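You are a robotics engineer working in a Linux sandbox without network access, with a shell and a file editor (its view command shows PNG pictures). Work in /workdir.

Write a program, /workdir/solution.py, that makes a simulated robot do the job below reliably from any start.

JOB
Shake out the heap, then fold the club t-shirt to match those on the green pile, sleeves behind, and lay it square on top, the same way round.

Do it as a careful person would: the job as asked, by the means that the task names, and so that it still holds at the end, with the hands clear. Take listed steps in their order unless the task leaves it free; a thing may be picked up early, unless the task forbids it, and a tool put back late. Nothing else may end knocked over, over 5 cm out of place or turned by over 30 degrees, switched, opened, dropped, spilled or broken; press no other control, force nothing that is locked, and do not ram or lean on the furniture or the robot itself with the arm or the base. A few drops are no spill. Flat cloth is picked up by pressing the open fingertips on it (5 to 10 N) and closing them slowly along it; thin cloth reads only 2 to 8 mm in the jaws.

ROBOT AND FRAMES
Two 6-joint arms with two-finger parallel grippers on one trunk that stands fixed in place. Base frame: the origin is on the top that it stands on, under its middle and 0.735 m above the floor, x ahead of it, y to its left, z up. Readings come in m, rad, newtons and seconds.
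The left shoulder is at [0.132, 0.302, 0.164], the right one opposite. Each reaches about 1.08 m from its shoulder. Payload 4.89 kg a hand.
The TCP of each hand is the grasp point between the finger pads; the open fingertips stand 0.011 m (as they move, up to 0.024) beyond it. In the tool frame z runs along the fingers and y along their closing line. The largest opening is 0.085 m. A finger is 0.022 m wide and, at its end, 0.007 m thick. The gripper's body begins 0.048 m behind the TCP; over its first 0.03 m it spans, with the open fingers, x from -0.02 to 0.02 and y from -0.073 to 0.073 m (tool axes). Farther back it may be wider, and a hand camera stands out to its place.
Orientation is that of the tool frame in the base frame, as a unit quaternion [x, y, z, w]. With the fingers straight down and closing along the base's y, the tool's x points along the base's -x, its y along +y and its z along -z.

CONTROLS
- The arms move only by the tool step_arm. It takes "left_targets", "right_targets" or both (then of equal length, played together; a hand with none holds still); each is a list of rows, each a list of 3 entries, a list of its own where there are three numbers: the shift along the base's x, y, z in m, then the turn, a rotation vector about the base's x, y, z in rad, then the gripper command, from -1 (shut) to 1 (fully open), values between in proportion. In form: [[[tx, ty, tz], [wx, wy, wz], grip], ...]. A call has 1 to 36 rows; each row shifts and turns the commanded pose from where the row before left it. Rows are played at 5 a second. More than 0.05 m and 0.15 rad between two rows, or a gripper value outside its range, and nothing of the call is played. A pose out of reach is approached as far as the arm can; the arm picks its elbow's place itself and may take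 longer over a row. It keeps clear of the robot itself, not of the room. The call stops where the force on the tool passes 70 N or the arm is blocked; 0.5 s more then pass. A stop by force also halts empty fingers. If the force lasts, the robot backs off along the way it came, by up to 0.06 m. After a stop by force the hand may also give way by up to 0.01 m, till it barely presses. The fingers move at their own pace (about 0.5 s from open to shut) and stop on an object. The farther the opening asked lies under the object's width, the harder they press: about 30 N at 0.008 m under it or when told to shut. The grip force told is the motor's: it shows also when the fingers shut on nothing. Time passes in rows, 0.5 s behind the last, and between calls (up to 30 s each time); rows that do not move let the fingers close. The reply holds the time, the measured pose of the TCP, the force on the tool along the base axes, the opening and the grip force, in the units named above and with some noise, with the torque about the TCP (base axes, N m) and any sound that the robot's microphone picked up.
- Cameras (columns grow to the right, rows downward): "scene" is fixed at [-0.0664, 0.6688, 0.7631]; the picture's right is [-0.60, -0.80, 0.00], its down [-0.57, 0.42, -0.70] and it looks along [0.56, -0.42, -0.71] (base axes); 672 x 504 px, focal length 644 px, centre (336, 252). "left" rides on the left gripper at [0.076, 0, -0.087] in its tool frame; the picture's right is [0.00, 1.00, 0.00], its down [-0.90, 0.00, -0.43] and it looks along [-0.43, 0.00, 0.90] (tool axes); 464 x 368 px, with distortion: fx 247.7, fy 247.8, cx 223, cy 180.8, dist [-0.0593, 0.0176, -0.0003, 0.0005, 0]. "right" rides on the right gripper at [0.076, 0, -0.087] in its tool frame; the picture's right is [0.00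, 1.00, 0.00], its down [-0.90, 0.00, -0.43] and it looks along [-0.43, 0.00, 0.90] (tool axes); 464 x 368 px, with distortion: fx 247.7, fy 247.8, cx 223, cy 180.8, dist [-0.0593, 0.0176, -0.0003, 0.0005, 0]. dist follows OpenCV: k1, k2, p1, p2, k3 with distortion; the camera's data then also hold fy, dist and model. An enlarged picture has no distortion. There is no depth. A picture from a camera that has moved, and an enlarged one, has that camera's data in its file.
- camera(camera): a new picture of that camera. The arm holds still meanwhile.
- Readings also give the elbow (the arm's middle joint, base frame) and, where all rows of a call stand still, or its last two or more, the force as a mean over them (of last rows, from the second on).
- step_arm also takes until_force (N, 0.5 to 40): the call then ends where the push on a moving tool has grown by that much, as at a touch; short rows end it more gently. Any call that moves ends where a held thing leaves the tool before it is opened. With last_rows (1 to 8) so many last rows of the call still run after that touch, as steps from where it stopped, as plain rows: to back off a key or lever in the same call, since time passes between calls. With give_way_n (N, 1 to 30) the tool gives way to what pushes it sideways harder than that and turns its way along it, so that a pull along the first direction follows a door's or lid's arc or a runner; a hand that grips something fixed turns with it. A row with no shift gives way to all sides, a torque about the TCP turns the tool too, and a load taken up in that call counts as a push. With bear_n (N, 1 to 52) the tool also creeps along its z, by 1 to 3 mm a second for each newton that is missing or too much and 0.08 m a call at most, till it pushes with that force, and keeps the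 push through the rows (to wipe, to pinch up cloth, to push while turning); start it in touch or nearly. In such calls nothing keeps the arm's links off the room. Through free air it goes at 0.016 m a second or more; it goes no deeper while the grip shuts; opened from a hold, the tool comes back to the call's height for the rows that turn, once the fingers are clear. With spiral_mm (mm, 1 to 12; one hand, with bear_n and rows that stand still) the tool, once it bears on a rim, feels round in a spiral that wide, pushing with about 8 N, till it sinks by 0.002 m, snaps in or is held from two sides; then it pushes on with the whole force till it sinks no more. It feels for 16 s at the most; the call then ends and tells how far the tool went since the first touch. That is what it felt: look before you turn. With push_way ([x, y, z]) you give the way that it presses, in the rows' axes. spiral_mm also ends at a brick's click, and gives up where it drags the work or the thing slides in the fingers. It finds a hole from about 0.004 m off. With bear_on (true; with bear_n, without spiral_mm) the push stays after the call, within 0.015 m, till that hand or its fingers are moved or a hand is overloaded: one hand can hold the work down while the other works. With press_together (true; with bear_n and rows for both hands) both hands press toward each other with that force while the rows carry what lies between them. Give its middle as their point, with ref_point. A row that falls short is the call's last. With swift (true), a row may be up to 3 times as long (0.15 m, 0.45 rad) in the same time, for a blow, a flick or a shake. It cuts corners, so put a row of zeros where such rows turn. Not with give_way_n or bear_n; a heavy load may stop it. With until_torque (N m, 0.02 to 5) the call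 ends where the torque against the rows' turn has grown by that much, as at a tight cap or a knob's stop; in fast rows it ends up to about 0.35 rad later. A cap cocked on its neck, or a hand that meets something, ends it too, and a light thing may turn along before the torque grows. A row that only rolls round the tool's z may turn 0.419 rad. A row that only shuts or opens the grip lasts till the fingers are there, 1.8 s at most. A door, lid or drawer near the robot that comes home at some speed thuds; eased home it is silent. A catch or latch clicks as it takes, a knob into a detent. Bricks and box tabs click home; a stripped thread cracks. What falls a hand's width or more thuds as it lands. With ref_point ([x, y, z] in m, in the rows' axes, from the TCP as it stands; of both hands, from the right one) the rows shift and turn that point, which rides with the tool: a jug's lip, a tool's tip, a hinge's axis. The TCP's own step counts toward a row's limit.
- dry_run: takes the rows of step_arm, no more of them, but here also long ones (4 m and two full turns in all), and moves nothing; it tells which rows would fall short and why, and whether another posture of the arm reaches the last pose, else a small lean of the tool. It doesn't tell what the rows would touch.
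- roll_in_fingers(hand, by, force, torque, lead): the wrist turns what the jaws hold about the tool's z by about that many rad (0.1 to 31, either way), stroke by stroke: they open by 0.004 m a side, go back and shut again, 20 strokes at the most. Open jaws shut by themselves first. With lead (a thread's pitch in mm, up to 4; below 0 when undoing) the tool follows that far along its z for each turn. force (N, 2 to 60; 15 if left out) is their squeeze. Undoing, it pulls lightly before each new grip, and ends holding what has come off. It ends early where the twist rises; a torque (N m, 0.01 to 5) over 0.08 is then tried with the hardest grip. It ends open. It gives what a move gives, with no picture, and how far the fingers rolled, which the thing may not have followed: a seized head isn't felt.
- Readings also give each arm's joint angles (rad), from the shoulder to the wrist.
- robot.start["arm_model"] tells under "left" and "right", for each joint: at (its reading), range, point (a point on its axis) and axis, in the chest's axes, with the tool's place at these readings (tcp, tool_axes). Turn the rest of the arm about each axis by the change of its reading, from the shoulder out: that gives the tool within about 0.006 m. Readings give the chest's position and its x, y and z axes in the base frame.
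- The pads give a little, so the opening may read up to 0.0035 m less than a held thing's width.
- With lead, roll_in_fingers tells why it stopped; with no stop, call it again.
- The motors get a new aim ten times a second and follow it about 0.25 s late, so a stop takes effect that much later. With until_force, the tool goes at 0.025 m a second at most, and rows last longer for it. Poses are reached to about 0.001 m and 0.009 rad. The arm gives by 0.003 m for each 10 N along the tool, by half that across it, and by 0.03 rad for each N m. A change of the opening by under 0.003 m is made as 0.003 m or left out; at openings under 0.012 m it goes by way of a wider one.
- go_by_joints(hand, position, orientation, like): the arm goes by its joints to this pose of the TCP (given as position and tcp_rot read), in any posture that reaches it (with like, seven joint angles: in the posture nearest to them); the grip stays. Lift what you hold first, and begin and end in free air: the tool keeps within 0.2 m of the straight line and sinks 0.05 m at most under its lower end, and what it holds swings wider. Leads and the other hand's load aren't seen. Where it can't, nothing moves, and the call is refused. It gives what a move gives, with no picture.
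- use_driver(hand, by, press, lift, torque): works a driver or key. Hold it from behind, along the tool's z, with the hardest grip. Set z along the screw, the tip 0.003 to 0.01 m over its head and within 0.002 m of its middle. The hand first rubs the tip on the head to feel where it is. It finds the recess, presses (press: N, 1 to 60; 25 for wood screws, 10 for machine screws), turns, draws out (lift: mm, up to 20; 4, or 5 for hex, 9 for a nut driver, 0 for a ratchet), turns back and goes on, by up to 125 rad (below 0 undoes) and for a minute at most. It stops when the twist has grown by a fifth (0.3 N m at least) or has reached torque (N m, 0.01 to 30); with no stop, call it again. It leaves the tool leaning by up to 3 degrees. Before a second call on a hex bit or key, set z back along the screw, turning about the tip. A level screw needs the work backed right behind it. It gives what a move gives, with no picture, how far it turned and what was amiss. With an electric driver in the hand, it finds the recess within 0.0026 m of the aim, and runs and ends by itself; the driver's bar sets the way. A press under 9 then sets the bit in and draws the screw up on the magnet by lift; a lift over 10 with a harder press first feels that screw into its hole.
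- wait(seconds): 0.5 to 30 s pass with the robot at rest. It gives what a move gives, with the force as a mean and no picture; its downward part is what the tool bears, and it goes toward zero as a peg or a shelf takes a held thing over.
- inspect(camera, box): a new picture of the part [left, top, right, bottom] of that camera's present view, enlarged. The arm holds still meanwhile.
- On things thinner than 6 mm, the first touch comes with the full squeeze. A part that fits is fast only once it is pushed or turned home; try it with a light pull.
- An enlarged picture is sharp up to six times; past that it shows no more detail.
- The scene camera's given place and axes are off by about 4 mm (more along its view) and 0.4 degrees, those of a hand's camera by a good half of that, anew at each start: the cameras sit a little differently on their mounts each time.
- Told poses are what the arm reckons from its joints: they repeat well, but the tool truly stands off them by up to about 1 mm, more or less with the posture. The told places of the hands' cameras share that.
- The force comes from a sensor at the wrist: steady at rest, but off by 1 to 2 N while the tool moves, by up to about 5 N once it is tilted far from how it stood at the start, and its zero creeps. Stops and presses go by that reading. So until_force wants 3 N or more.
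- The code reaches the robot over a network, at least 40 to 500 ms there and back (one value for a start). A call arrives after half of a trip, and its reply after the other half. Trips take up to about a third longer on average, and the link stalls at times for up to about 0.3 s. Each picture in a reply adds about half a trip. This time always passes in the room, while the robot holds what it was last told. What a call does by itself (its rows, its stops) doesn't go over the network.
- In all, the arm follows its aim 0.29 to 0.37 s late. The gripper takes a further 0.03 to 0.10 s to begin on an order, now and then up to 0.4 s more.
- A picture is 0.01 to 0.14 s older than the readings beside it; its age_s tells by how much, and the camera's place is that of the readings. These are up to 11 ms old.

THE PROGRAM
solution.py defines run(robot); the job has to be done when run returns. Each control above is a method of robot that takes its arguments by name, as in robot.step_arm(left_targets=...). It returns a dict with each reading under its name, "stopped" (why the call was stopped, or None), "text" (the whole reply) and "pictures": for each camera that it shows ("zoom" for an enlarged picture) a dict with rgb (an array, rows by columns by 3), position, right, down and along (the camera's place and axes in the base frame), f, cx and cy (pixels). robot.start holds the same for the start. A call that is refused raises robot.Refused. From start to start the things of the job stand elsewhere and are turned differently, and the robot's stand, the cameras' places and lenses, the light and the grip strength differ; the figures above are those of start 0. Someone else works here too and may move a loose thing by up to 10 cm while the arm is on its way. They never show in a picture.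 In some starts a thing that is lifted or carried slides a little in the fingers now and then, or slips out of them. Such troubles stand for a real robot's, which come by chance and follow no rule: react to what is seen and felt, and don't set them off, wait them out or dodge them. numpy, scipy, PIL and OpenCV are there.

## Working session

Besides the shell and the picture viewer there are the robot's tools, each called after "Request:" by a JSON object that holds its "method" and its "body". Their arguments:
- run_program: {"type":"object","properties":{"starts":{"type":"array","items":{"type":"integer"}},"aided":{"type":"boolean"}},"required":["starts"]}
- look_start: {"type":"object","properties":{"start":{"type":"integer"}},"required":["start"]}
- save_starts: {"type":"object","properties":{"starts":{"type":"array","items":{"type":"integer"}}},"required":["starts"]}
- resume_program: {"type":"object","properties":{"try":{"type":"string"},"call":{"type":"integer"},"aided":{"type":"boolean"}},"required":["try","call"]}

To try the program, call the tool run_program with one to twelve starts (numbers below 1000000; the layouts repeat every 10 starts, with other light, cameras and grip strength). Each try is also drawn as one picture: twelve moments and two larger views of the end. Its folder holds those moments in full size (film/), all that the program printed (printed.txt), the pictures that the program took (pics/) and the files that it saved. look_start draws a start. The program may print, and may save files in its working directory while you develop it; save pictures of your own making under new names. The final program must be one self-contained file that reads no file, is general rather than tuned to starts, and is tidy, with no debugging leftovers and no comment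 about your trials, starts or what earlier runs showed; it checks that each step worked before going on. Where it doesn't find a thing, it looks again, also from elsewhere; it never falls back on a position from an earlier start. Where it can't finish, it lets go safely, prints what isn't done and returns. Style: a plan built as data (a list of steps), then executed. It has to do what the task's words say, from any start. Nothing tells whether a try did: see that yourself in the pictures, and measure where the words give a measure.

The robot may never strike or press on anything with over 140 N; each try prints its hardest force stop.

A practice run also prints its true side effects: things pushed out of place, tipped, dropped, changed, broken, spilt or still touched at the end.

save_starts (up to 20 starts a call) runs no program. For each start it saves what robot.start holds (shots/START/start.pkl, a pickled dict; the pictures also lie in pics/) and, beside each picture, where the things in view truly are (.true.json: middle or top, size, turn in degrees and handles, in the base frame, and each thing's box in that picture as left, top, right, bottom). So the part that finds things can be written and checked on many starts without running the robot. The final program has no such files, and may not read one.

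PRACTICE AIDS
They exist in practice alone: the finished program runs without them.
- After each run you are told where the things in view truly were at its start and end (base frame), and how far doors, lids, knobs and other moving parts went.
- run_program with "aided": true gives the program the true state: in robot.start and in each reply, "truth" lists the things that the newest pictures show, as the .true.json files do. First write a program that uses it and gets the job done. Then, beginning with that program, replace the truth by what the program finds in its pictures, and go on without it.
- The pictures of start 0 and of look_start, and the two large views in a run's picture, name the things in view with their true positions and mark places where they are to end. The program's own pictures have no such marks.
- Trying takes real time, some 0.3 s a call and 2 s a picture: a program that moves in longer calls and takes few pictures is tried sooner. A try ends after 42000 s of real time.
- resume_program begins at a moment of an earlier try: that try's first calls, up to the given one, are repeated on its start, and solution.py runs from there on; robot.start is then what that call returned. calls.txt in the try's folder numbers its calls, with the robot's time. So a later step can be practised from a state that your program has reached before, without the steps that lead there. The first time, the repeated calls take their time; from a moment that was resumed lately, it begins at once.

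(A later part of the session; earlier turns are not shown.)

View /workdir/m.png

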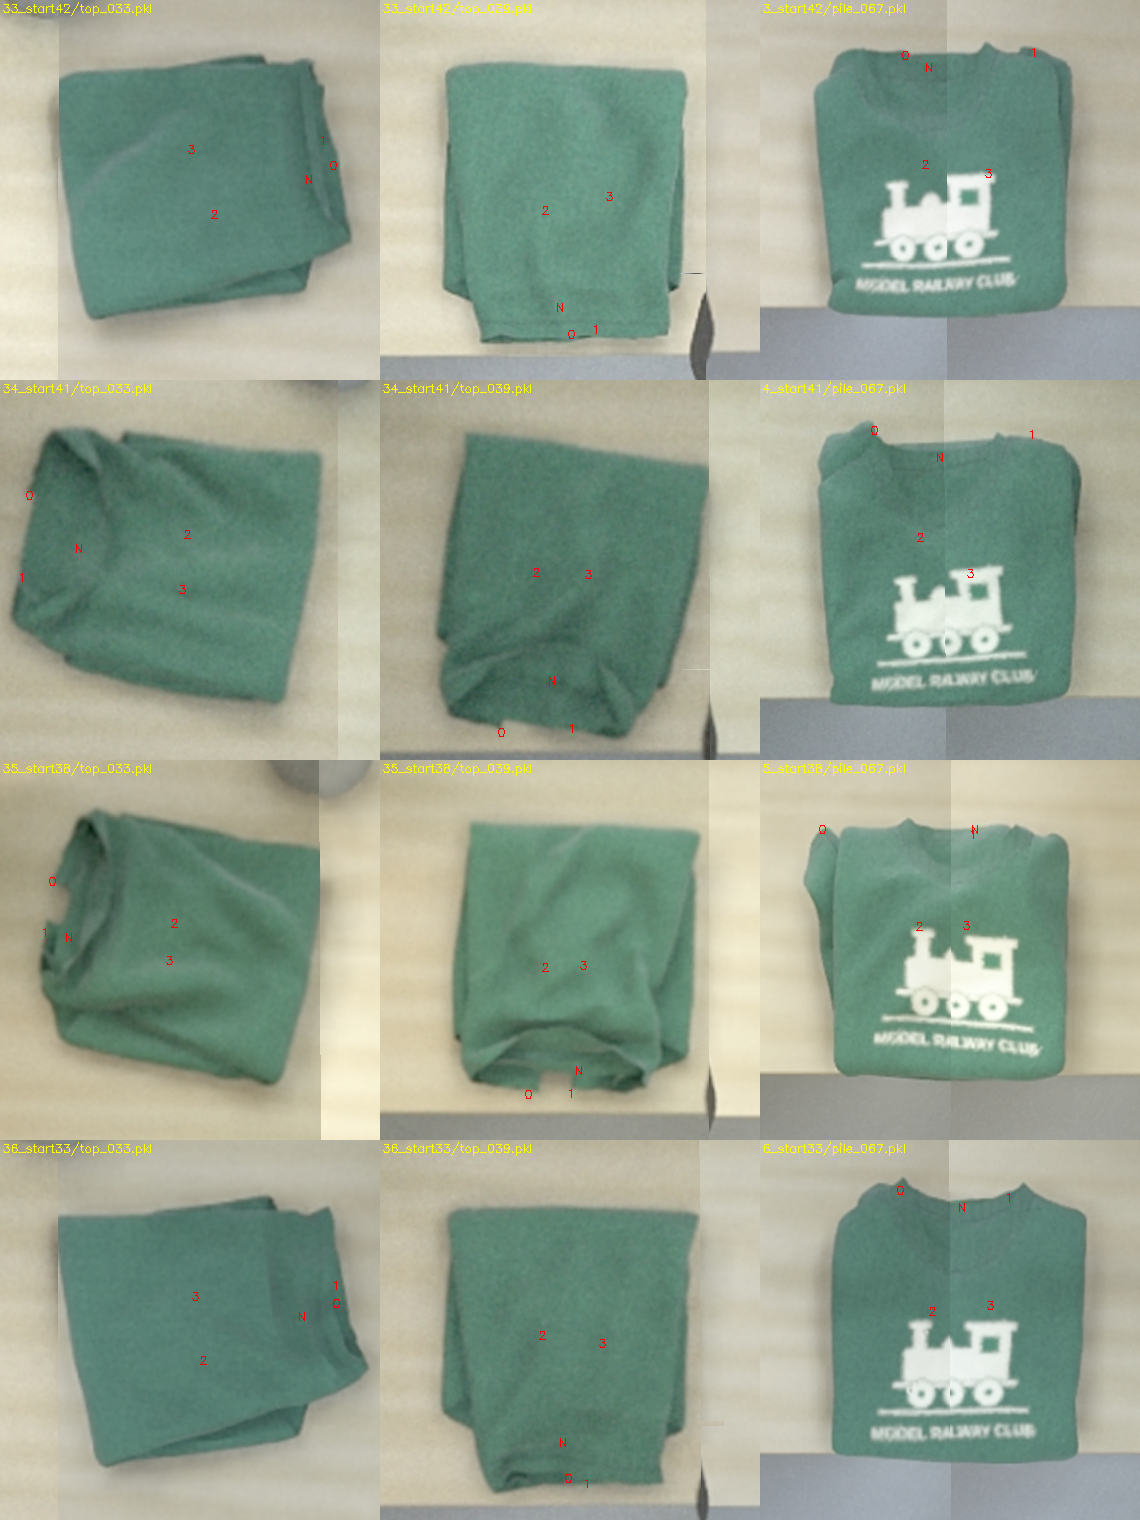

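```bash
cd /workdir && ls && ls src dev && cat dev/build.sh && diff -r dev/src_027 src
```

```text
__pycache__
dev
m.png
m1.png
m2.png
m_park.png
m_st.png
m_strip.png
pics
runs
shots
solution.py
src
start0
dev:
__pycache__
build.sh
cmp.py
core.py
crop.py
exp009.py
final_027.py
hook.py
judge.py
kin.py
lib.py
mk.sh
mock.py
mock2.py
mont.py
osl.py
prim.py
res.py
s2.py
s3.py
s4.py
search_half.py
show.py
src_023
src_025
src_026
src_027
steps.py
top.py
tops.py
vis.py

src:
a_head.py
b_sight.py
c_steps.py
main.py
#!/bin/bash
# build.sh            -> final form in solution.py
# build.sh dev [code] -> with the logging hook (and extra code)
cd /workdir; cat src/a_head.py src/b_sight.py src/c_steps.py > src/main.py
if [ "$1" = dev ]; then cat src/main.py dev/hook.py > solution.py; echo "$2" >> solution.py; else cp src/main.py solution.py; fi
python3 -m py_compile solution.py && wc -l solution.py
diff -r dev/src_027/b_sight.py src/b_sight.py
35c35
< PRINT_PLACE = np.array([0.0, 0.032])        # of the shirt on top, in the pile's frame
---
> PRINT_PLACE = np.array([0.0, 0.052])        # the middle of its print
diff -r dev/src_027/c_steps.py src/c_steps.py
194c194
<     return find_rectangle(job, 0.012, 0.222, 0.255, 0.88)[1:]
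---
>     return find_rectangle(job, 0.012, 0.222, 0.265, 0.88)[1:]
203a204,216
> def misfit(shirt, pile):
>     """The worst of the ways in which a shirt differs from the pile it lies on; up to 1 is a good match."""
>     white = pile.local(shirt.white)
>     white = white[np.all(abs(white - PRINT_PLACE) < [0.095, 0.085], axis=1)]
>     halves = [white[abs(white[:, 0] - u) < 0.02, 1] for u in (-0.045, 0.045)]
>     if len(white) * CELL ** 2 < 0.006 or min(map(len, halves)) == 0:
>         return np.inf
>     skew = bearing([0.09, np.percentile(halves[1], 96) - np.percentile(halves[0], 96)])
>     width = np.ptp(pile.local(shirt.rim)[:, 0])
>     return max((width - PILE_WIDTH) / 0.019, beyond_pile(pile, shirt.rim).max() / 0.018,
>                norm(white.mean(axis=0) - PRINT_PLACE) / 0.018, abs(skew) / 6)
> 
> 
205c218,219
<     """Looks down both sides of the pile, to see that the shirt's edges and its print lie right."""
---
>     """Looks down both sides of the pile at the shirt's edges and print, the more strictly the more time is left."""
>     allowed = 1 if job.arms.reply['time_s'] < TIME_ALLOWED / 2 else 1.3
207,210c221
<         width = np.ptp(job.pile.local(shirt.rim)[:, 0])
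<         flush = width < PILE_WIDTH + 0.025 and beyond_pile(job.pile, shirt.rim).max() < 0.018
<         whole_print = shirt.white_area(job.pile, (-0.1, -0.05), (0.1, 0.11)) > 0.008
<         if flush and whole_print and norm(job.pile.local(shirt.white).mean(axis=0) - PRINT_PLACE) < 0.02:
---
>         if misfit(shirt, job.pile) < allowed:
353c364
< FIRST_FLAP, SECOND_FLAP = (0.03, -0.012), (0.055, 0.002)
---
> FIRST_FLAP, SECOND_FLAP = (0.022, -0.012), (0.043, 0.002)
354a366
> HEM_SPARE = 0.04            # the hem is laid so far past the collar: lifting the shirt by its fold takes that up
402c414
<     landing = length - max(0, STRIP_LENGTH - length)        # the chest's half stays as long as the pile
---
>     landing = length + HEM_SPARE - max(0, STRIP_LENGTH - length)
435c447
< LAYING = [(1, 0.04, 1.05, 0), (0.9, 0.04, 0.92, 8), (0.65, 0.04, 0.74, 22), (0.39, 0.036, 0.49, 40),
---
> LAYING = [(1, 0.04, 1.05, 15), (0.9, 0.04, 0.92, 15), (0.65, 0.04, 0.74, 22), (0.39, 0.036, 0.49, 40),
491c503
<     fold, hanging = Frame(frame.at(0, depth - length / 2), frame.angle), length - depth + 0.005
---
>     fold, hanging = Frame(frame.at(0, depth - length / 2), frame.angle), length - depth - 0.012
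502c514
<     lay = [(0.104 - behind * hanging - pull, PILE_HEIGHT + above * hanging, lean)
---
>     lay = [(0.101 - behind * hanging - pull, PILE_HEIGHT + above * hanging, lean)
504c516
<     arms.move(both(job.pile, lay[0][0], clear), step=0.03)
---
>     arms.move(both(job.pile, lay[0][0], clear, lay[0][2]), step=0.03)
diff -r dev/src_027/main.py src/main.py
408c408
< PRINT_PLACE = np.array([0.0, 0.032])        # of the shirt on top, in the pile's frame
---
> PRINT_PLACE = np.array([0.0, 0.052])        # the middle of its print
763c763
<     return find_rectangle(job, 0.012, 0.222, 0.255, 0.88)[1:]
---
>     return find_rectangle(job, 0.012, 0.222, 0.265, 0.88)[1:]
772a773,785
> def misfit(shirt, pile):
>     """The worst of the ways in which a shirt differs from the pile it lies on; up to 1 is a good match."""
>     white = pile.local(shirt.white)
>     white = white[np.all(abs(white - PRINT_PLACE) < [0.095, 0.085], axis=1)]
>     halves = [white[abs(white[:, 0] - u) < 0.02, 1] for u in (-0.045, 0.045)]
>     if len(white) * CELL ** 2 < 0.006 or min(map(len, halves)) == 0:
>         return np.inf
>     skew = bearing([0.09, np.percentile(halves[1], 96) - np.percentile(halves[0], 96)])
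>     width = np.ptp(pile.local(shirt.rim)[:, 0])
>     return max((width - PILE_WIDTH) / 0.019, beyond_pile(pile, shirt.rim).max() / 0.018,
>                norm(white.mean(axis=0) - PRINT_PLACE) / 0.018, abs(skew) / 6)
> 
> 
774c787,788
<     """Looks down both sides of the pile, to see that the shirt's edges and its print lie right."""
---
>     """Looks down both sides of the pile at the shirt's edges and print, the more strictly the more time is left."""
>     allowed = 1 if job.arms.reply['time_s'] < TIME_ALLOWED / 2 else 1.3
776,779c790
<         width = np.ptp(job.pile.local(shirt.rim)[:, 0])
<         flush = width < PILE_WIDTH + 0.025 and beyond_pile(job.pile, shirt.rim).max() < 0.018
<         whole_print = shirt.white_area(job.pile, (-0.1, -0.05), (0.1, 0.11)) > 0.008
<         if flush and whole_print and norm(job.pile.local(shirt.white).mean(axis=0) - PRINT_PLACE) < 0.02:
---
>         if misfit(shirt, job.pile) < allowed:
922c933
< FIRST_FLAP, SECOND_FLAP = (0.03, -0.012), (0.055, 0.002)
---
> FIRST_FLAP, SECOND_FLAP = (0.022, -0.012), (0.043, 0.002)
923a935
> HEM_SPARE = 0.04            # the hem is laid so far past the collar: lifting the shirt by its fold takes that up
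971c983
<     landing = length - max(0, STRIP_LENGTH - length)        # the chest's half stays as long as the pile
---
>     landing = length + HEM_SPARE - max(0, STRIP_LENGTH - length)
1004c1016
< LAYING = [(1, 0.04, 1.05, 0), (0.9, 0.04, 0.92, 8), (0.65, 0.04, 0.74, 22), (0.39, 0.036, 0.49, 40),
---
> LAYING = [(1, 0.04, 1.05, 15), (0.9, 0.04, 0.92, 15), (0.65, 0.04, 0.74, 22), (0.39, 0.036, 0.49, 40),
1060c1072
<     fold, hanging = Frame(frame.at(0, depth - length / 2), frame.angle), length - depth + 0.005
---
>     fold, hanging = Frame(frame.at(0, depth - length / 2), frame.angle), length - depth - 0.012
1071c1083
<     lay = [(0.104 - behind * hanging - pull, PILE_HEIGHT + above * hanging, lean)
---
>     lay = [(0.101 - behind * hanging - pull, PILE_HEIGHT + above * hanging, lean)
1073c1085
<     arms.move(both(job.pile, lay[0][0], clear), step=0.03)
---
>     arms.move(both(job.pile, lay[0][0], clear, lay[0][2]), step=0.03)
```

```bash
cd /workdir && cp dev/final_027.py solution.py && cat src/c_steps.py
```

```text
# -------------------------------------------------------------------------------------- finding

class Job:
    """The arms, and what has been found out so far."""

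    def __init__(self, robot):
        self.arms = Arms(robot)
        self.home = self.pile = None    # the frames of the pile's own place and of where it is
        self.pushed = False             # whether the pile has been pushed
        self.stacked = False            # whether the shirt has been laid on it
        self.doubled = False            # whether the shirt has just been laid down by opposite corners
        self.collar = 0                 # the way the shirt's collar points
        self.used = []                  # places at which the shirt is not to be taken up next


Flank = namedtuple('Flank', 'frame side hem sleeve')
PILE_SEARCH = [(0.05, 0.66), (0.3, 0.62), (0.3, 0.3), (0.3, 0.0)]


def see_shirt(job, height=0.003):
    """The shirt's silhouette, from over the table's middle and, if need be, from its sides."""
    pictures = []
    for view in (overview, aside):
        job.arms.travel({h: view(h) for h in HANDS})
        pictures += [job.arms.picture(h) for h in HANDS]
        found = shapes(pictures, height, without=job.pile)
        if found and abs(found[0].centre[1]) < 0.3:
            break
    if not found:
        raise Setback('the shirt is not to be seen')
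    return found[0]


def see_around(job, spot, sides=(0.03,)):
    """The green things round this spot, the nearest first, from so far to its left."""
    pictures = []
    for side in sides:
        job.arms.travel({'left': looking_down([spot[0] + 0.12, spot[1] + side, 0.42]), 'right': aside('right')})
        pictures.append(job.arms.picture('left'))
    return sorted(shapes(pictures, 0.05 if job.stacked else 0.025), key=lambda shape: norm(shape.centre - spot))


def find_pile(job):
    """The pile's silhouette. Until the pile has been pushed, its own place is where it is seen."""
    for spot in ([job.pile.origin] if job.pile else []) + PILE_SEARCH:
        for shape in see_around(job, spot):
            if len(shape.white) * CELL ** 2 < 0.005:
                continue
            angle = job.pile.angle if job.pushed else bearing(shape.white.mean(axis=0) - shape.centre)
            frame = shape.fit(PILE.values(), shape.box(angle)[0])
            if np.mean([shape.follows(part, frame) for part in PILE.values()]) > (0.5 if job.pushed else 0.8):
                job.pile, job.home = frame, job.home if job.pushed else frame
                return shape
    raise Setback('the pile is not to be seen')


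def lies_apart(job):
    """Whether the shirt is to be seen clear of the pile."""
    try:
        return beyond_pile(job.pile, see_shirt(job).rim).min() > 0.036
    except Setback:
        return False


def find_bare_pile(job):
    """The pile, if the shirt lies neither on it nor against it."""
    if job.pushed and not lies_apart(job):
        raise Setback('the shirt is not clear of the pile')
    return find_pile(job)


def hand_for(place):
    return 'left' if place[1] > 0 else 'right'


def within_reach(place):
    clear_of_mast = place[0] > 0.12 or abs(place[1]) > 0.14
    return clear_of_mast and -0.13 < place[0] < TABLE_EDGE + 0.01 and norm(place - BASE[hand_for(place)]) > 0.21


def find_tip(job):
    """A corner of cloth that stands out from the heap, and the way it points."""
    heap = see_shirt(job, 0.01)
    places = [p for p in heap.rim[::2] if within_reach(p) and norm(p - BASE[hand_for(p)]) > 0.24]
    if not places:
        raise Setback('no edge of the shirt is within reach')
    place = min(places, key=lambda p: heap.tip(p)[0] - 2 * norm(p - heap.centre)
                + sum(norm(p - used) < 0.07 for used in job.used))
    return place, unit(heap.tip(place)[1] + unit(place - heap.centre))


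def flank(shirt, frame, side):
    """One side's hem corner and sleeve end, as found on the rim."""
    return Flank(frame, side, shirt.corner(frame.place(HEM_CORNER * [side, 1]), [side, -1] @ frame.axes, 0.14),
                 shirt.corner(frame.place(SLEEVE_CORNER * [side, 1]), [side, 0.2] @ frame.axes, 0.05))


def open_sleeves(shirt):
    """The sides on which the sleeve and the collar lie flat, the farthest from the robot first."""
    found = []
    for side in (1, -1):
        parts = [SHIRT['cuff', side], SHIRT['shoulder', side], SHIRT['neck', 1], SHIRT['neck', -1]]
        shares, frame = max((([shirt.follows(part, frame) for part in parts], frame)
                             for frame in shirt.search(parts)), key=lambda item: sum(item[0]))
        if shares[0] >= 0.6 and min(shares[1], np.mean(shares[2:])) >= 0.75:
            found.append(flank(shirt, frame, side))
    return sorted((f for f in found if f.hem is not None), key=lambda f: -f.sleeve[0])


def triangle_side(shirt):
    """The side of a shirt that lies doubled on its diagonal: the longer of the triangle's legs."""
    first = shirt.rim[np.linalg.norm(shirt.rim - shirt.centre, axis=1).argmax()]
    second = shirt.rim[np.linalg.norm(shirt.rim - first, axis=1).argmax()]
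    apex = shirt.rim[abs(Frame(first, bearing(second - first)).local(shirt.rim)[:, 0]).argmax()]
    short, long = sorted((first, second), key=lambda end: norm(end - apex))
    is_triangle = shirt.area < 0.1 and norm(first - second) > 0.52 and norm(short - apex) > 0.26
    return [(apex, long)] if is_triangle else []


def find_side(job):
    """Where to take a hem corner and the end of the sleeve on the same side, and the hem's hand."""
    shirt = see_shirt(job)
    sides = [(f.hem, f.sleeve) for f in open_sleeves(shirt)] + (triangle_side(shirt) if job.doubled else [])
    for corners in sides:
        hem, sleeve = (corner - 0.022 * shirt.tip(corner)[1] for corner in corners)
        leftward = unit(hem - sleeve) @ toward(90 + 35 * np.sign(hem[1] + sleeve[1]))
        if (shirt.tip(corners[0])[0] < 0.36 and 0.25 < norm(hem - sleeve) < 0.41 and abs(leftward) > 0.25
                and within_reach(hem) and within_reach(sleeve)):
            return hem, sleeve, 'left' if leftward > 0 else 'right'
    raise Setback('no side of the shirt lies open')


def hem_hand_of(frame):
    """The hand at the hem's end of a shirt that lies across the table."""
    return 'left' if frame.ahead[1] < 0 else 'right'


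def far_half(job):
    """The shirt's silhouette and its side that lies far from the robot, if that half is flat."""
    shirt = see_shirt(job)
    for frame, side, _, _ in open_sleeves(shirt):
        parts = [part for (name, sign), part in SHIRT.items() if sign == side or name == 'neck']
        frame = shirt.fit(parts, frame)
        across = side == SIDE[hem_hand_of(frame)] and abs(frame.ahead[1]) > 0.85
        if across and min(shirt.follows(part, frame, 0.022) for part in parts) >= 0.7:
            return shirt, flank(shirt, frame, side)
    raise Setback('the shirt does not lie flat')


def print_shows(shirt, frame):
    return shirt.white_area(frame, (-0.09, 0.2), (0.09, 0.4)) > 0.004


def find_face_up(job):
    """The far side of the shirt, if it lies open with its print up."""
    shirt, far = far_half(job)
    if shirt.area < 0.15 or not print_shows(shirt, far.frame):
        raise Setback('the shirt does not lie open and face up')
    return far


def find_one_side_in(job):
    """The far side of the shirt, if it lies face down with its near side folded in straight."""
    shirt, far = far_half(job)
    u, v = far.frame.local(shirt.points).T
    edges = [np.max(-far.side * u[abs(v - level) < 0.03], initial=0) for level in np.arange(0.04, 0.44, 0.06)]
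    if print_shows(shirt, far.frame) or min(edges) < 0.07 or max(edges) > 0.13:
        raise Setback('the first side is not folded straight')
    return far


def find_rectangle(job, height, shortest, longest, full):
    """The shirt's silhouette, frame and length, if it fills so much of a rectangle as wide as the pile."""
    shirt = see_shirt(job, height)
    frame, width, length = shirt.box(job.collar)
    if not (-0.022 < width - PILE_WIDTH < 0.015 and shortest < length < longest and shirt.area > full * width * length):
        raise Setback('the shirt is not folded square')
    job.collar = frame.angle
    return shirt, frame, length


def find_strip(job):
    """The frame that runs from the middle of the hem through the middle of the chest, and the length."""
    shirt, frame, length = find_rectangle(job, 0.008, 0.45, 0.49, 0.82)
    along = frame.local(shirt.points)[:, 1] + length / 2
    hem, chest = (shirt.points[abs(along - level) < 0.02].mean(axis=0) for level in (0.04, 0.39))
    return Frame(hem + 0.04 * unit(hem - chest), bearing(chest - hem)), length


def find_folded(job):
    """The frame and the length of the shirt, if it lies folded to the pile's size."""
    return find_rectangle(job, 0.012, 0.222, 0.265, 0.88)[1:]


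def find_set_aside(job):
    frame, length = find_folded(job)
    if norm(frame.origin - WAITING_SPOT) > 0.025 or abs(frame.angle) > 20:
        raise Setback('the folded shirt does not lie ready')
    return frame, length


def misfit(shirt, pile):
    """The worst of the ways in which a shirt differs from the pile it lies on; up to 1 is a good match."""
    white = pile.local(shirt.white)
    white = white[np.all(abs(white - PRINT_PLACE) < [0.095, 0.085], axis=1)]
    halves = [white[abs(white[:, 0] - u) < 0.02, 1] for u in (-0.045, 0.045)]
    if len(white) * CELL ** 2 < 0.006 or min(map(len, halves)) == 0:
        return np.inf
    skew = bearing([0.09, np.percentile(halves[1], 96) - np.percentile(halves[0], 96)])
    width = np.ptp(pile.local(shirt.rim)[:, 0])
    return max((width - PILE_WIDTH) / 0.019, beyond_pile(pile, shirt.rim).max() / 0.018,
               norm(white.mean(axis=0) - PRINT_PLACE) / 0.018, abs(skew) / 6)


def find_stacked(job):
    """Looks down both sides of the pile at the shirt's edges and print, the more strictly the more time is left."""
    allowed = 1 if job.arms.reply['time_s'] < TIME_ALLOWED / 2 else 1.3
    for shirt in see_around(job, job.pile.origin, (-0.1, 0.1))[:1]:
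        if misfit(shirt, job.pile) < allowed:
            return shirt
    raise Setback('the shirt does not lie square on the pile')


def is_home(job):
    return norm(job.pile.origin - job.home.origin) < 0.025 and abs(wrap(job.pile.angle - job.home.angle)) < 12


def find_pile_home(job):
    pile = find_pile(job)
    if not is_home(job):
        raise Setback('the pile is not in its place')
    return pile


def find_still_square(job):
    pile = find_pile(job)
    if beyond_pile(job.pile, pile.rim).max() > 0.025:
        raise Setback('the shirt has shifted on the pile')
    return pile


def find_shirt_on_pile(job):
    """The grips to try on a shirt that has come to lie on the pile or against it."""
    if not job.pushed or lies_apart(job):
        return []
    pile, yaw = job.pile, heading('left', job.pile.origin)
    grips = [edge_grip(pile.at(0, 0.075), pile.ahead, 0.06, yaw), Grip(pile.origin, yaw, 0.08)]
    for shape in see_around(job, pile.origin)[:1]:
        beside = shape.points[beyond_pile(pile, shape.points) > 0.05]
        if len(beside) * CELL ** 2 > 0.003:
            grips.insert(0, Grip(beside[shape.outside(beside).argmin()], yaw, 0.06))
    return grips


# ---------------------------------------------------------------------------------- shaking out

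POCKET = np.array([-0.075, 0.21])       # between the mast and the left arm's base
HEM_SPOT = np.array([0.118, 0.165])     # where the left hand lays a hem corner; the right one, opposite


def take_lowest(arms, hand):
    """Grips the lowest point of what the other hand holds high. Tells how far apart the grips are."""
    top = arms.at[OTHER[hand]][:3]
    for _ in range(3):
        far = arms.picture(hand)
        first = lowest_point(far, top)
        q = pointing(hand, first, 70, OPEN)
        arms.move({hand: changed(q, -0.12 * fingers(q) - 0.02 * UP)})
        near = arms.picture(hand)
        second = lowest_point(near, top)
        sights = np.array([second - near['position'], far['position'] - first])
        depth = np.linalg.lstsq(sights.T, far['position'] - near['position'], rcond=None)[0][0]
        q[:3] = near['position'] + np.clip(depth, 0.7, 1.35) * sights[0] + 0.016 * UP
        shut = changed(q, opening=SHUT)
        arms.move({hand: changed(q, -0.06 * fingers(q))}, {hand: q}, {hand: shut}, {hand: shut}, step=0.035)
        if arms.has_cloth(hand) and arms.reply[hand + '_opening'] < 0.012:
            arms.holding.add(hand)
            return norm(q[:3] - top)
        arms.move({hand: q}, {hand: q}, {hand: changed(q, -0.1 * fingers(q))}, {hand: watching(hand)})
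        arms.robot.wait(seconds=2)
    raise Mishap('the lowest corner was not caught')


def hand_over(arms, hand):
    """The other hand lets go, and this one holds the shirt high."""
    other = OTHER[hand]
    taking = pointing(hand, [0.38, 0.06 * SIDE[hand], 0.58], 25, roll=-50)
    leaving = pointing(other, [0.38, 0.2 * SIDE[other], 0.44], 15)
    loose = changed(leaving, opening=OPEN)
    arms.holding.discard(other)
    arms.move({other: leaving, hand: taking}, {other: loose}, {other: loose},
              {other: changed(loose, [0, 0.03 * SIDE[other], -0.03]), hand: (taking + holding_high(hand)) / 2},
              {other: watching(other), hand: holding_high(hand)})


def draw_taut(arms, most):
    """Parts the hands until the cloth pulls, and tells how wide it is then."""
    rows = int(np.clip((most - arms.at['left'][1] + arms.at['right'][1]) / 0.01, 1, 36))
    arms.play({h: [([0, 0.005 * SIDE[h], 0], STILL, SHUT)] * rows for h in HANDS}, until_force=3)
    return arms.at['left'][1] - arms.at['right'][1]


def shake_and_lay(arms, width, *stations):
    """Shakes the shirt, lets it hang down beyond the table's edge and draws it up over the edge."""
    swing = np.array([0.08, 0, -0.05])
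    arms.move(abreast(width + 0.012, tilt=10))
    arms.play({h: [(shift, STILL, SHUT) for shift in (swing, STILL, -swing, STILL) * 2] for h in HANDS}, swift=True)
    arms.move(*[abreast(width, (x, 0), z) for x, z in ((0.54, 0.48), (0.54, 0.10), (0.45, 0.06))], *stations)


def shake_out(job, tip):
    """Passes the shirt from hand to hand until it hangs by opposite corners, and lays it down so."""
    arms, (place, way), holder = job.arms, tip, hand_for(tip[0])
    job.used.append(place)
    place = place - 0.018 * way
    arms.travel({OTHER[holder]: aside(OTHER[holder])})
    pinch(arms, {holder: Grip(place, jaw_yaw([-way[1], way[0]], heading(holder, place)), 0.06)}, 0.011)
    arms.move(arms.each([holder], by=0.15 * UP), {holder: pointing(holder, [0.37, 0.55 * place[1], 0.5])},
              {holder: holding_high(holder, roll=0), OTHER[holder]: watching(OTHER[holder])})
    for enough in (0.58, 0.535, 0.535, 0):
        taker = OTHER[holder]
        width = take_lowest(arms, taker)
        if width > 0.49 or not enough:
            spread = abreast(width - 0.02, tilt=10)
            arms.move({h: changed((spread[h] + arms.at[h]) / 2, [0, 0.03 * SIDE[h], 0]) for h in HANDS}, spread)
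< truncated lines 328-342 >
...ross the table, with that side next to the robot."""
    arms, (hem, sleeve, hem_hand) = job.arms, side
    places = {hem_hand: hem, OTHER[hem_hand]: sleeve}
    angle, width = wrap(bearing(places['left'] - places['right']) - 90), norm(hem - sleeve)
    pinch(arms, {h: Grip(p, np.clip(angle - 90 * SIDE[h], heading(h, p) - 168, heading(h, p) + 168), 0.045)
                 for h, p in places.items()})
    arms.move(arms.each(HANDS, by=0.1 * UP), abreast(width, (hem + sleeve) / 4 + [0.18, 0], 0.33, angle / 2),
              abreast(min(width, 0.34), tilt=10))
    width = 0.915 * draw_taut(arms, 0.425)
    if width < 0.34:
        raise Mishap('the hands did not have a side of the shirt')
    sign = SIDE[hem_hand]
    line = Frame(HEM_SPOT * [1, sign] + width / 2 * toward(-115 * sign), -25 * sign)
    shake_and_lay(arms, width, abreast(width, line.origin, 0.035, line.angle))
    job.used, job.doubled = [], False
    let_go(arms, LIFT_OFF, {h: unit(0.5 * SIDE[h] * line.left - line.ahead) for h in HANDS})


# -------------------------------------------------------------------------------------- folding

# Where the grips at hem and sleeve are put down, from the shirt's middle toward the side they come from.
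# The hem's flaps are folded wider than the chest's, so that they stay shut when the shirt is lifted.
FIRST_FLAP, SECOND_FLAP = (0.022, -0.012), (0.043, 0.002)
HEM_DEPTH = 0.045           # how much of the hem the fingers take for the last fold
HEM_SPARE = 0.04            # the hem is laid so far past the collar: lifting the shirt by its fold takes that up
STRIP_LENGTH = 0.464        # of the shirt with its sides in, where it lies smooth


def pinch_far_side(arms, far, sleeve_depth):
    """Pinches the side's edge at the hem and at the end of the sleeve."""
    outward, ahead, hem_hand = far.side * far.frame.left, far.frame.ahead, hem_hand_of(far.frame)
    holds = {hem_hand: (far.hem + 0.004 * ahead, 0.030), OTHER[hem_hand]: (far.sleeve + 0.014 * ahead, sleeve_depth)}
    pinch(arms, {h: edge_grip(edge - depth * outward, outward, depth + 0.005, -90 * SIDE[h])
                 for h, (edge, depth) in holds.items()})


def fold_first_side(job, far):
    """Lays the shirt face down by its far side, and folds that side in without letting go."""
    arms, sign, hem_hand = job.arms, far.side, hem_hand_of(far.frame)
    pinch_far_side(arms, far, 0.045)
    arms.move(arms.each(HANDS, by=[-0.02, 0, 0.1]), abreast(0.367, (0.38, 0), 0.35))
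    turned = Frame((0, 0), -100 * sign)
    frame = Frame(HEM_SPOT * [1, sign] - turned.at(-0.1315 * sign, 0.014), turned.angle)
    inward = sign * frame.left
    moves = {hem_hand: (0.014, -0.1315, -FIRST_FLAP[0], 0), OTHER[hem_hand]: (0.378, -0.23, -FIRST_FLAP[1], -8)}
    laid = {h: on_tips(h, [*frame.at(sign * start, v), 0.008], -9 * sign - 90 * SIDE[h], lean * inward)
            for h, (v, start, _, lean) in moves.items()}
    shake_and_lay(arms, 0.377, laid)
    fold_over(arms, {h: frame.at(sign * end, v) for h, (v, _, end, _) in moves.items()}, lean=30 * inward)
    let_go(arms, DRAW_OUT, dict.fromkeys(HANDS, inward))


def fold_second_side(job, far):
    """Folds the far side in over the first."""
    arms, frame, hem_hand = job.arms, far.frame, hem_hand_of(far.frame)
    job.collar = frame.angle
    pinch_far_side(arms, far, 0.039)
    fold_over(arms, {hem_hand: frame.at(SECOND_FLAP[0] * far.side, 0.017),
                     OTHER[hem_hand]: frame.at(SECOND_FLAP[1] * far.side, 0.378)})
    inward = -far.side * frame.left
    let_go(arms, SMOOTH_OUT, {hem_hand: 0.8 * inward, OTHER[hem_hand]: inward})


def fold_in_half(job, strip):
    """Draws the strip straight by its hem, and folds the hem up to the collar."""
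    arms, (frame, length), hem_hand = job.arms, strip, hem_hand_of(strip[0])
    outward, depth, drawn = SIDE[hem_hand] * frame.left, HEM_DEPTH, 0.09
    holds = {hem_hand: (0.065, 24), OTHER[hem_hand]: (-0.065, -8)}
    grips = {h: edge_grip(frame.at(0, depth) + u * outward, -frame.ahead, depth + 0.008, -180 * SIDE[h],
                          lean * outward) for h, (u, lean) in holds.items()}
    pinch(arms, grips, 0.011)
    arms.move(arms.each(HANDS, by=0.003 * UP), arms.each(HANDS, by=[*(-drawn * frame.ahead), 0.003]), step=0.035)
    landing = length + HEM_SPARE - max(0, STRIP_LENGTH - length)
    fold_over(arms, {h: g.place + (landing - 2 * depth - drawn) * frame.ahead for h, g in grips.items()}, height=0.022)
    let_go(arms, SMOOTH_OUT, dict.fromkeys(HANDS, 1.25 * frame.ahead))
    arms.move({hem_hand: overview(hem_hand)})


def set_aside(job, folded):
    """Slides the folded shirt under two fingertips to the right, its collar away from the robot."""
    arms, frame = job.arms, folded[0]
    shift, turn = WAITING_SPOT - frame.origin, -1.05 * frame.angle
    q = on_tips('right', [*frame.origin, 0.013], jaw_yaw(frame.left, heading('right', frame.origin) - turn / 2),
                opening=0.08)
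    arms.move({'left': aside('left'), 'right': changed(q, z=0.15)}, {'right': q})
    rows = min(30, int(max(norm(shift) / 0.015, abs(turn) / 6)) + 1)
    pressing, sliding = (STILL, STILL, 0.08), (np.r_[shift, 0] / rows, np.radians(turn) / rows * UP, 0.08)
    job.collar = 0
    arms.play({'right': [pressing] * 3 + [sliding] * rows}, bear_n=5)
    arms.move(arms.each(['right'], by=0.1 * UP))


# ------------------------------------------------------------------------------------- stacking

# A push: its direction and the hand's yaw in the pile's frame, the fingers' lean by the hand's x,
# how near to the goal is near enough, and how far before it to stop and look.
Push = namedtuple('Push', 'way yaw leans near pause')
OUTWARD = Push(0, 0, ((-0.13, -0.04, 0.12, 0.2), (0, 20, 22, 0)), 0.04, 0)
RIGHTWARD = Push(-90, -90, ((0,), (0,)), 0.04, 0)
LEFTWARD = Push(90, -90, ((0,), (10,)), 0.06, 0)
HOMEWARD = Push(180, 0, ((0,), (20,)), 0.015, 0.07)
PILE_CORNER, PILE_IN_FRONT = Frame((0.335, 0.70), 3), Frame((0.345, 0.15), -3)

# The fingers' way down onto the pile: how far they are behind their goal in hanging lengths, the pull still
# to come that draws the shirt smooth, their height above the pile in hanging lengths, and their lean.
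LAYING = [(1, 0.04, 1.05, 15), (0.9, 0.04, 0.92, 15), (0.65, 0.04, 0.74, 22), (0.39, 0.036, 0.49, 40),
          (0.11, 0.02, 0.225, 58), (0, 0, 0.06, 68)]


def on_arc(start, goal, share):
    """The frame that lies this share of the way along the arc between two frames."""
    chord, turn = goal.origin - start.origin, wrap(goal.angle - start.angle)
    bulge = share * (1 - share) * np.radians(turn) / 2 * np.array([chord[1], -chord[0]])
    return Frame(start.origin + share * chord + bulge, start.angle + share * turn)


def pushing(push, frame, gap=0.0, rise=0.0):
    """The left hand's pose with both open fingertips on the table, against a side of the pile."""
    way = toward(frame.angle + push.way)
    place = frame.origin - ((PILE_WIDTH if push.way % 180 else PILE_LENGTH) / 2 + gap) * way
    place = place + (0.012 * frame.left if push is OUTWARD else 0)
    lean = np.interp(place[0], *push.leans)
    ahead, up = 0.011 * toward(lean)
    return {'left': on_tips('left', [*(place - ahead * way), 0.0015 + up + rise], frame.angle + push.yaw,
                            -lean * way, OPEN, off_window)}


def slide_pile(job, push, goal):
    """Pushes the pile until it is at the goal, allowing for how it lagged and turned before."""
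    arms, way, lag, twist = job.arms, toward(goal.angle + push.way), 0, 0
    for _ in range(4):
        distance = (goal.origin - job.pile.origin) @ way
        if distance < push.near:
            return
        start, end = (Frame(f.origin + lag * way, f.angle + twist) for f in (job.pile, goal))
        shares = np.linspace(0, 1 - push.pause / distance if distance > 2 * push.pause else 1, int(distance / 0.04) + 2)
        path, gap = [on_arc(start, end, share) for share in shares], 0.018 + lag
        arms.move(pushing(push, start, gap, 0.14), pushing(push, start, gap, 0.07), safe=off_window)
        arms.move(pushing(push, start, gap, 0.008), safe=off_window, until_force=8)
        job.pushed, job.pile = True, path[-1]
        arms.move(pushing(push, start, gap), *[pushing(push, frame) for frame in path], step=0.02, safe=off_window)
        arms.move(*[pushing(push, path[-1], *off) for off in ((0.012, 0), (0.02, 0.02), (0.02, 0.12))], safe=off_window)
        find_pile(job)
        lag = np.clip((path[-1].origin - job.pile.origin) @ way, -0.005, 0.015)
        twist = np.clip(wrap(path[-1].angle - job.pile.angle), -8, 8)
        if norm(job.pile.origin - path[-1].origin) > 0.06:
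            break
    raise Mishap('the pile did not follow the hand')


def fetch_pile(job, _):
    """Slides the pile round the left arm's base to where both hands reach it."""
    find_pile(job)
    slide_pile(job, OUTWARD, PILE_CORNER)
    slide_pile(job, RIGHTWARD, PILE_IN_FRONT)


def lay_on_pile(job, folded):
    """Lifts the shirt by its fold with both hands, and lays it down on the pile collar first."""
    arms, (frame, length) = job.arms, folded
    depth, half, splay = 0.04, 0.072, 9
    fold, hanging = Frame(frame.at(0, depth - length / 2), frame.angle), length - depth - 0.012

    def both(over, v, z, lean=0):
        return {h: on_tips(h, [*over.at(SIDE[h] * half, v), z], over.angle - 90 * SIDE[h],
                           lean * over.ahead + splay * SIDE[h] * over.left) for h in HANDS}

    pinch(arms, {h: edge_grip(fold.at(SIDE[h] * half, 0), -fold.ahead, depth + 0.012, fold.angle - 90 * SIDE[h],
                              splay * SIDE[h] * fold.left) for h in HANDS}, 0.013)
    clear = hanging + PILE_HEIGHT + 0.04
    lift = [(0, 0.03), (0.025, 0.10), (0.07, 0.17), (0.11, hanging + 0.02), (0.10, clear)]
    arms.move(*[both(fold, v, z) for v, z in lift], step=0.03)
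    lay = [(0.101 - behind * hanging - pull, PILE_HEIGHT + above * hanging, lean)
           for behind, pull, above, lean in LAYING]
    arms.move(both(job.pile, lay[0][0], clear, lay[0][2]), step=0.03)
    arms.move(*[both(job.pile, *station) for station in lay], step=0.025)
    job.stacked = True
    let_go(arms, SLIDE_OUT, dict.fromkeys(HANDS, job.pile.ahead))
    arms.move({h: overview(h) for h in HANDS})


def make_room(job, _):
    """Slides the pile out of the middle of the table, to where a push can take it home."""
    x = job.pile.origin[0]
    y = job.home.origin[1] + (x - job.home.origin[0]) * np.tan(np.radians(job.home.angle / 2))
    if x > 0.25:
        slide_pile(job, LEFTWARD, Frame((PILE_IN_FRONT.origin[0], y + 0.005), 3))


def return_pile(job, pile):
    """Slides the pile back to its own place."""
    if is_home(job):
        return
    if job.pile.origin[0] < job.home.origin[0] + 0.03:
        slide_pile(job, OUTWARD, PILE_CORNER)
    make_room(job, pile)
    slide_pile(job, HOMEWARD, job.home)


def take_off(job, grips):
    """Lifts the shirt off the pile by the first grip that holds, and puts it down apart."""
    arms, job.stacked = job.arms, False
    for grip in grips:
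        try:
            arms.travel({'left': pointing('left', [*grip.place, 0.3], opening=OPEN), 'right': aside('right')})
            pinch(arms, {'left': grip}, 0.07)
            arms.move(arms.each(['left'], z=0.3), {'left': pointing('left', [0.36, grip.place[1], 0.55])})
        except Mishap:
            stand_back(arms)
        else:
            stand_back(arms)
            return


def clear_hands(job, _):
    job.arms.travel({h: aside(h) for h in HANDS})


# ------------------------------------------------------------------------------------- the plan

# Each step first finds what it needs, which checks the step before it. If things do not lie so,
# the work goes back to the step named last; after a mishap the same step begins anew.
Step = namedtuple('Step', 'aim find do back_to')
START_OVER = [
    Step('take the shirt off the pile', find_shirt_on_pile, take_off, None)]
PLAN = [
    Step('have the pile out of the way', find_bare_pile, make_room, 'take the shirt off the pile'),
    Step('shake out the heap', find_tip, shake_out, 'have the pile out of the way'),
    Step('lay the shirt flat', find_side, lay_flat, 'shake out the heap'),
    Step('turn it over and fold one side in', find_face_up, fold_first_side, 'lay the shirt flat'),
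    Step('fold the other side in', find_one_side_in, fold_second_side, 'lay the shirt flat'),
    Step('fold it in half', find_strip, fold_in_half, 'lay the shirt flat'),
    Step('set it aside', find_folded, set_aside, 'take the shirt off the pile'),
    Step('slide the pile out', find_set_aside, fetch_pile, 'set it aside'),
    Step('lay the shirt on the pile', find_set_aside, lay_on_pile, 'set it aside'),
    Step('see that it lies square', find_stacked, None, 'take the shirt off the pile'),
    Step('slide the pile back', find_pile, return_pile, None),
    Step('see that the pile is in its place', find_pile_home, None, 'slide the pile back'),
    Step('take the hands clear', find_still_square, clear_hands, 'take the shirt off the pile')]
GIVE_UP = [
    Step('put the pile back', find_pile, return_pile, None),
    Step('take the hands clear', find_pile_home, clear_hands, None)]
TRIES = 4
TIME_ALLOWED = 2400         # seconds after which no step is gone back to


def carry_out(job, steps):
    """Does the steps in turn, going back where one has not worked. Returns those left undone."""
    every = START_OVER + PLAN
    tries, upset = {}, False
    while steps:
        step = steps[0]
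        tries.update({later.aim: 0 for later in steps[1:]}, **{step.aim: tries.get(step.aim, 0) + 1})
        try:
            if upset:
                upset = False
                stand_back(job.arms)
            if tries[step.aim] > TRIES:
                raise Setback('it has been tried often enough')
            found = step.find(job)
            if step.do:
                step.do(job, found)
            steps = steps[1:]
        except Mishap as mishap:
            print(f'Failed to {step.aim}: {mishap}.')
            upset = True
            if tries[step.aim] > 2 * TRIES:
                break
        except Setback as setback:
            print(f'Cannot {step.aim} yet: {setback}.')
            if step.back_to is None or job.arms.reply['time_s'] > TIME_ALLOWED:
                break
            steps = every[[earlier.aim for earlier in every].index(step.back_to):]
    return steps


def run(robot):
    job = Job(robot)
    undone = carry_out(job, PLAN)
    if not undone:
        print('The shirt lies folded on the pile.')
        return
    print('Not done:', '; '.join(step.aim for step in undone))
    try:
        stand_back(job.arms)
    except Mishap:
        job.arms.play({h: [(STILL, STILL, OPEN)] * 3 for h in HANDS})
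    if job.pushed and not is_home(job) and carry_out(job, GIVE_UP):
        print('The pile is not back in its place.')
```

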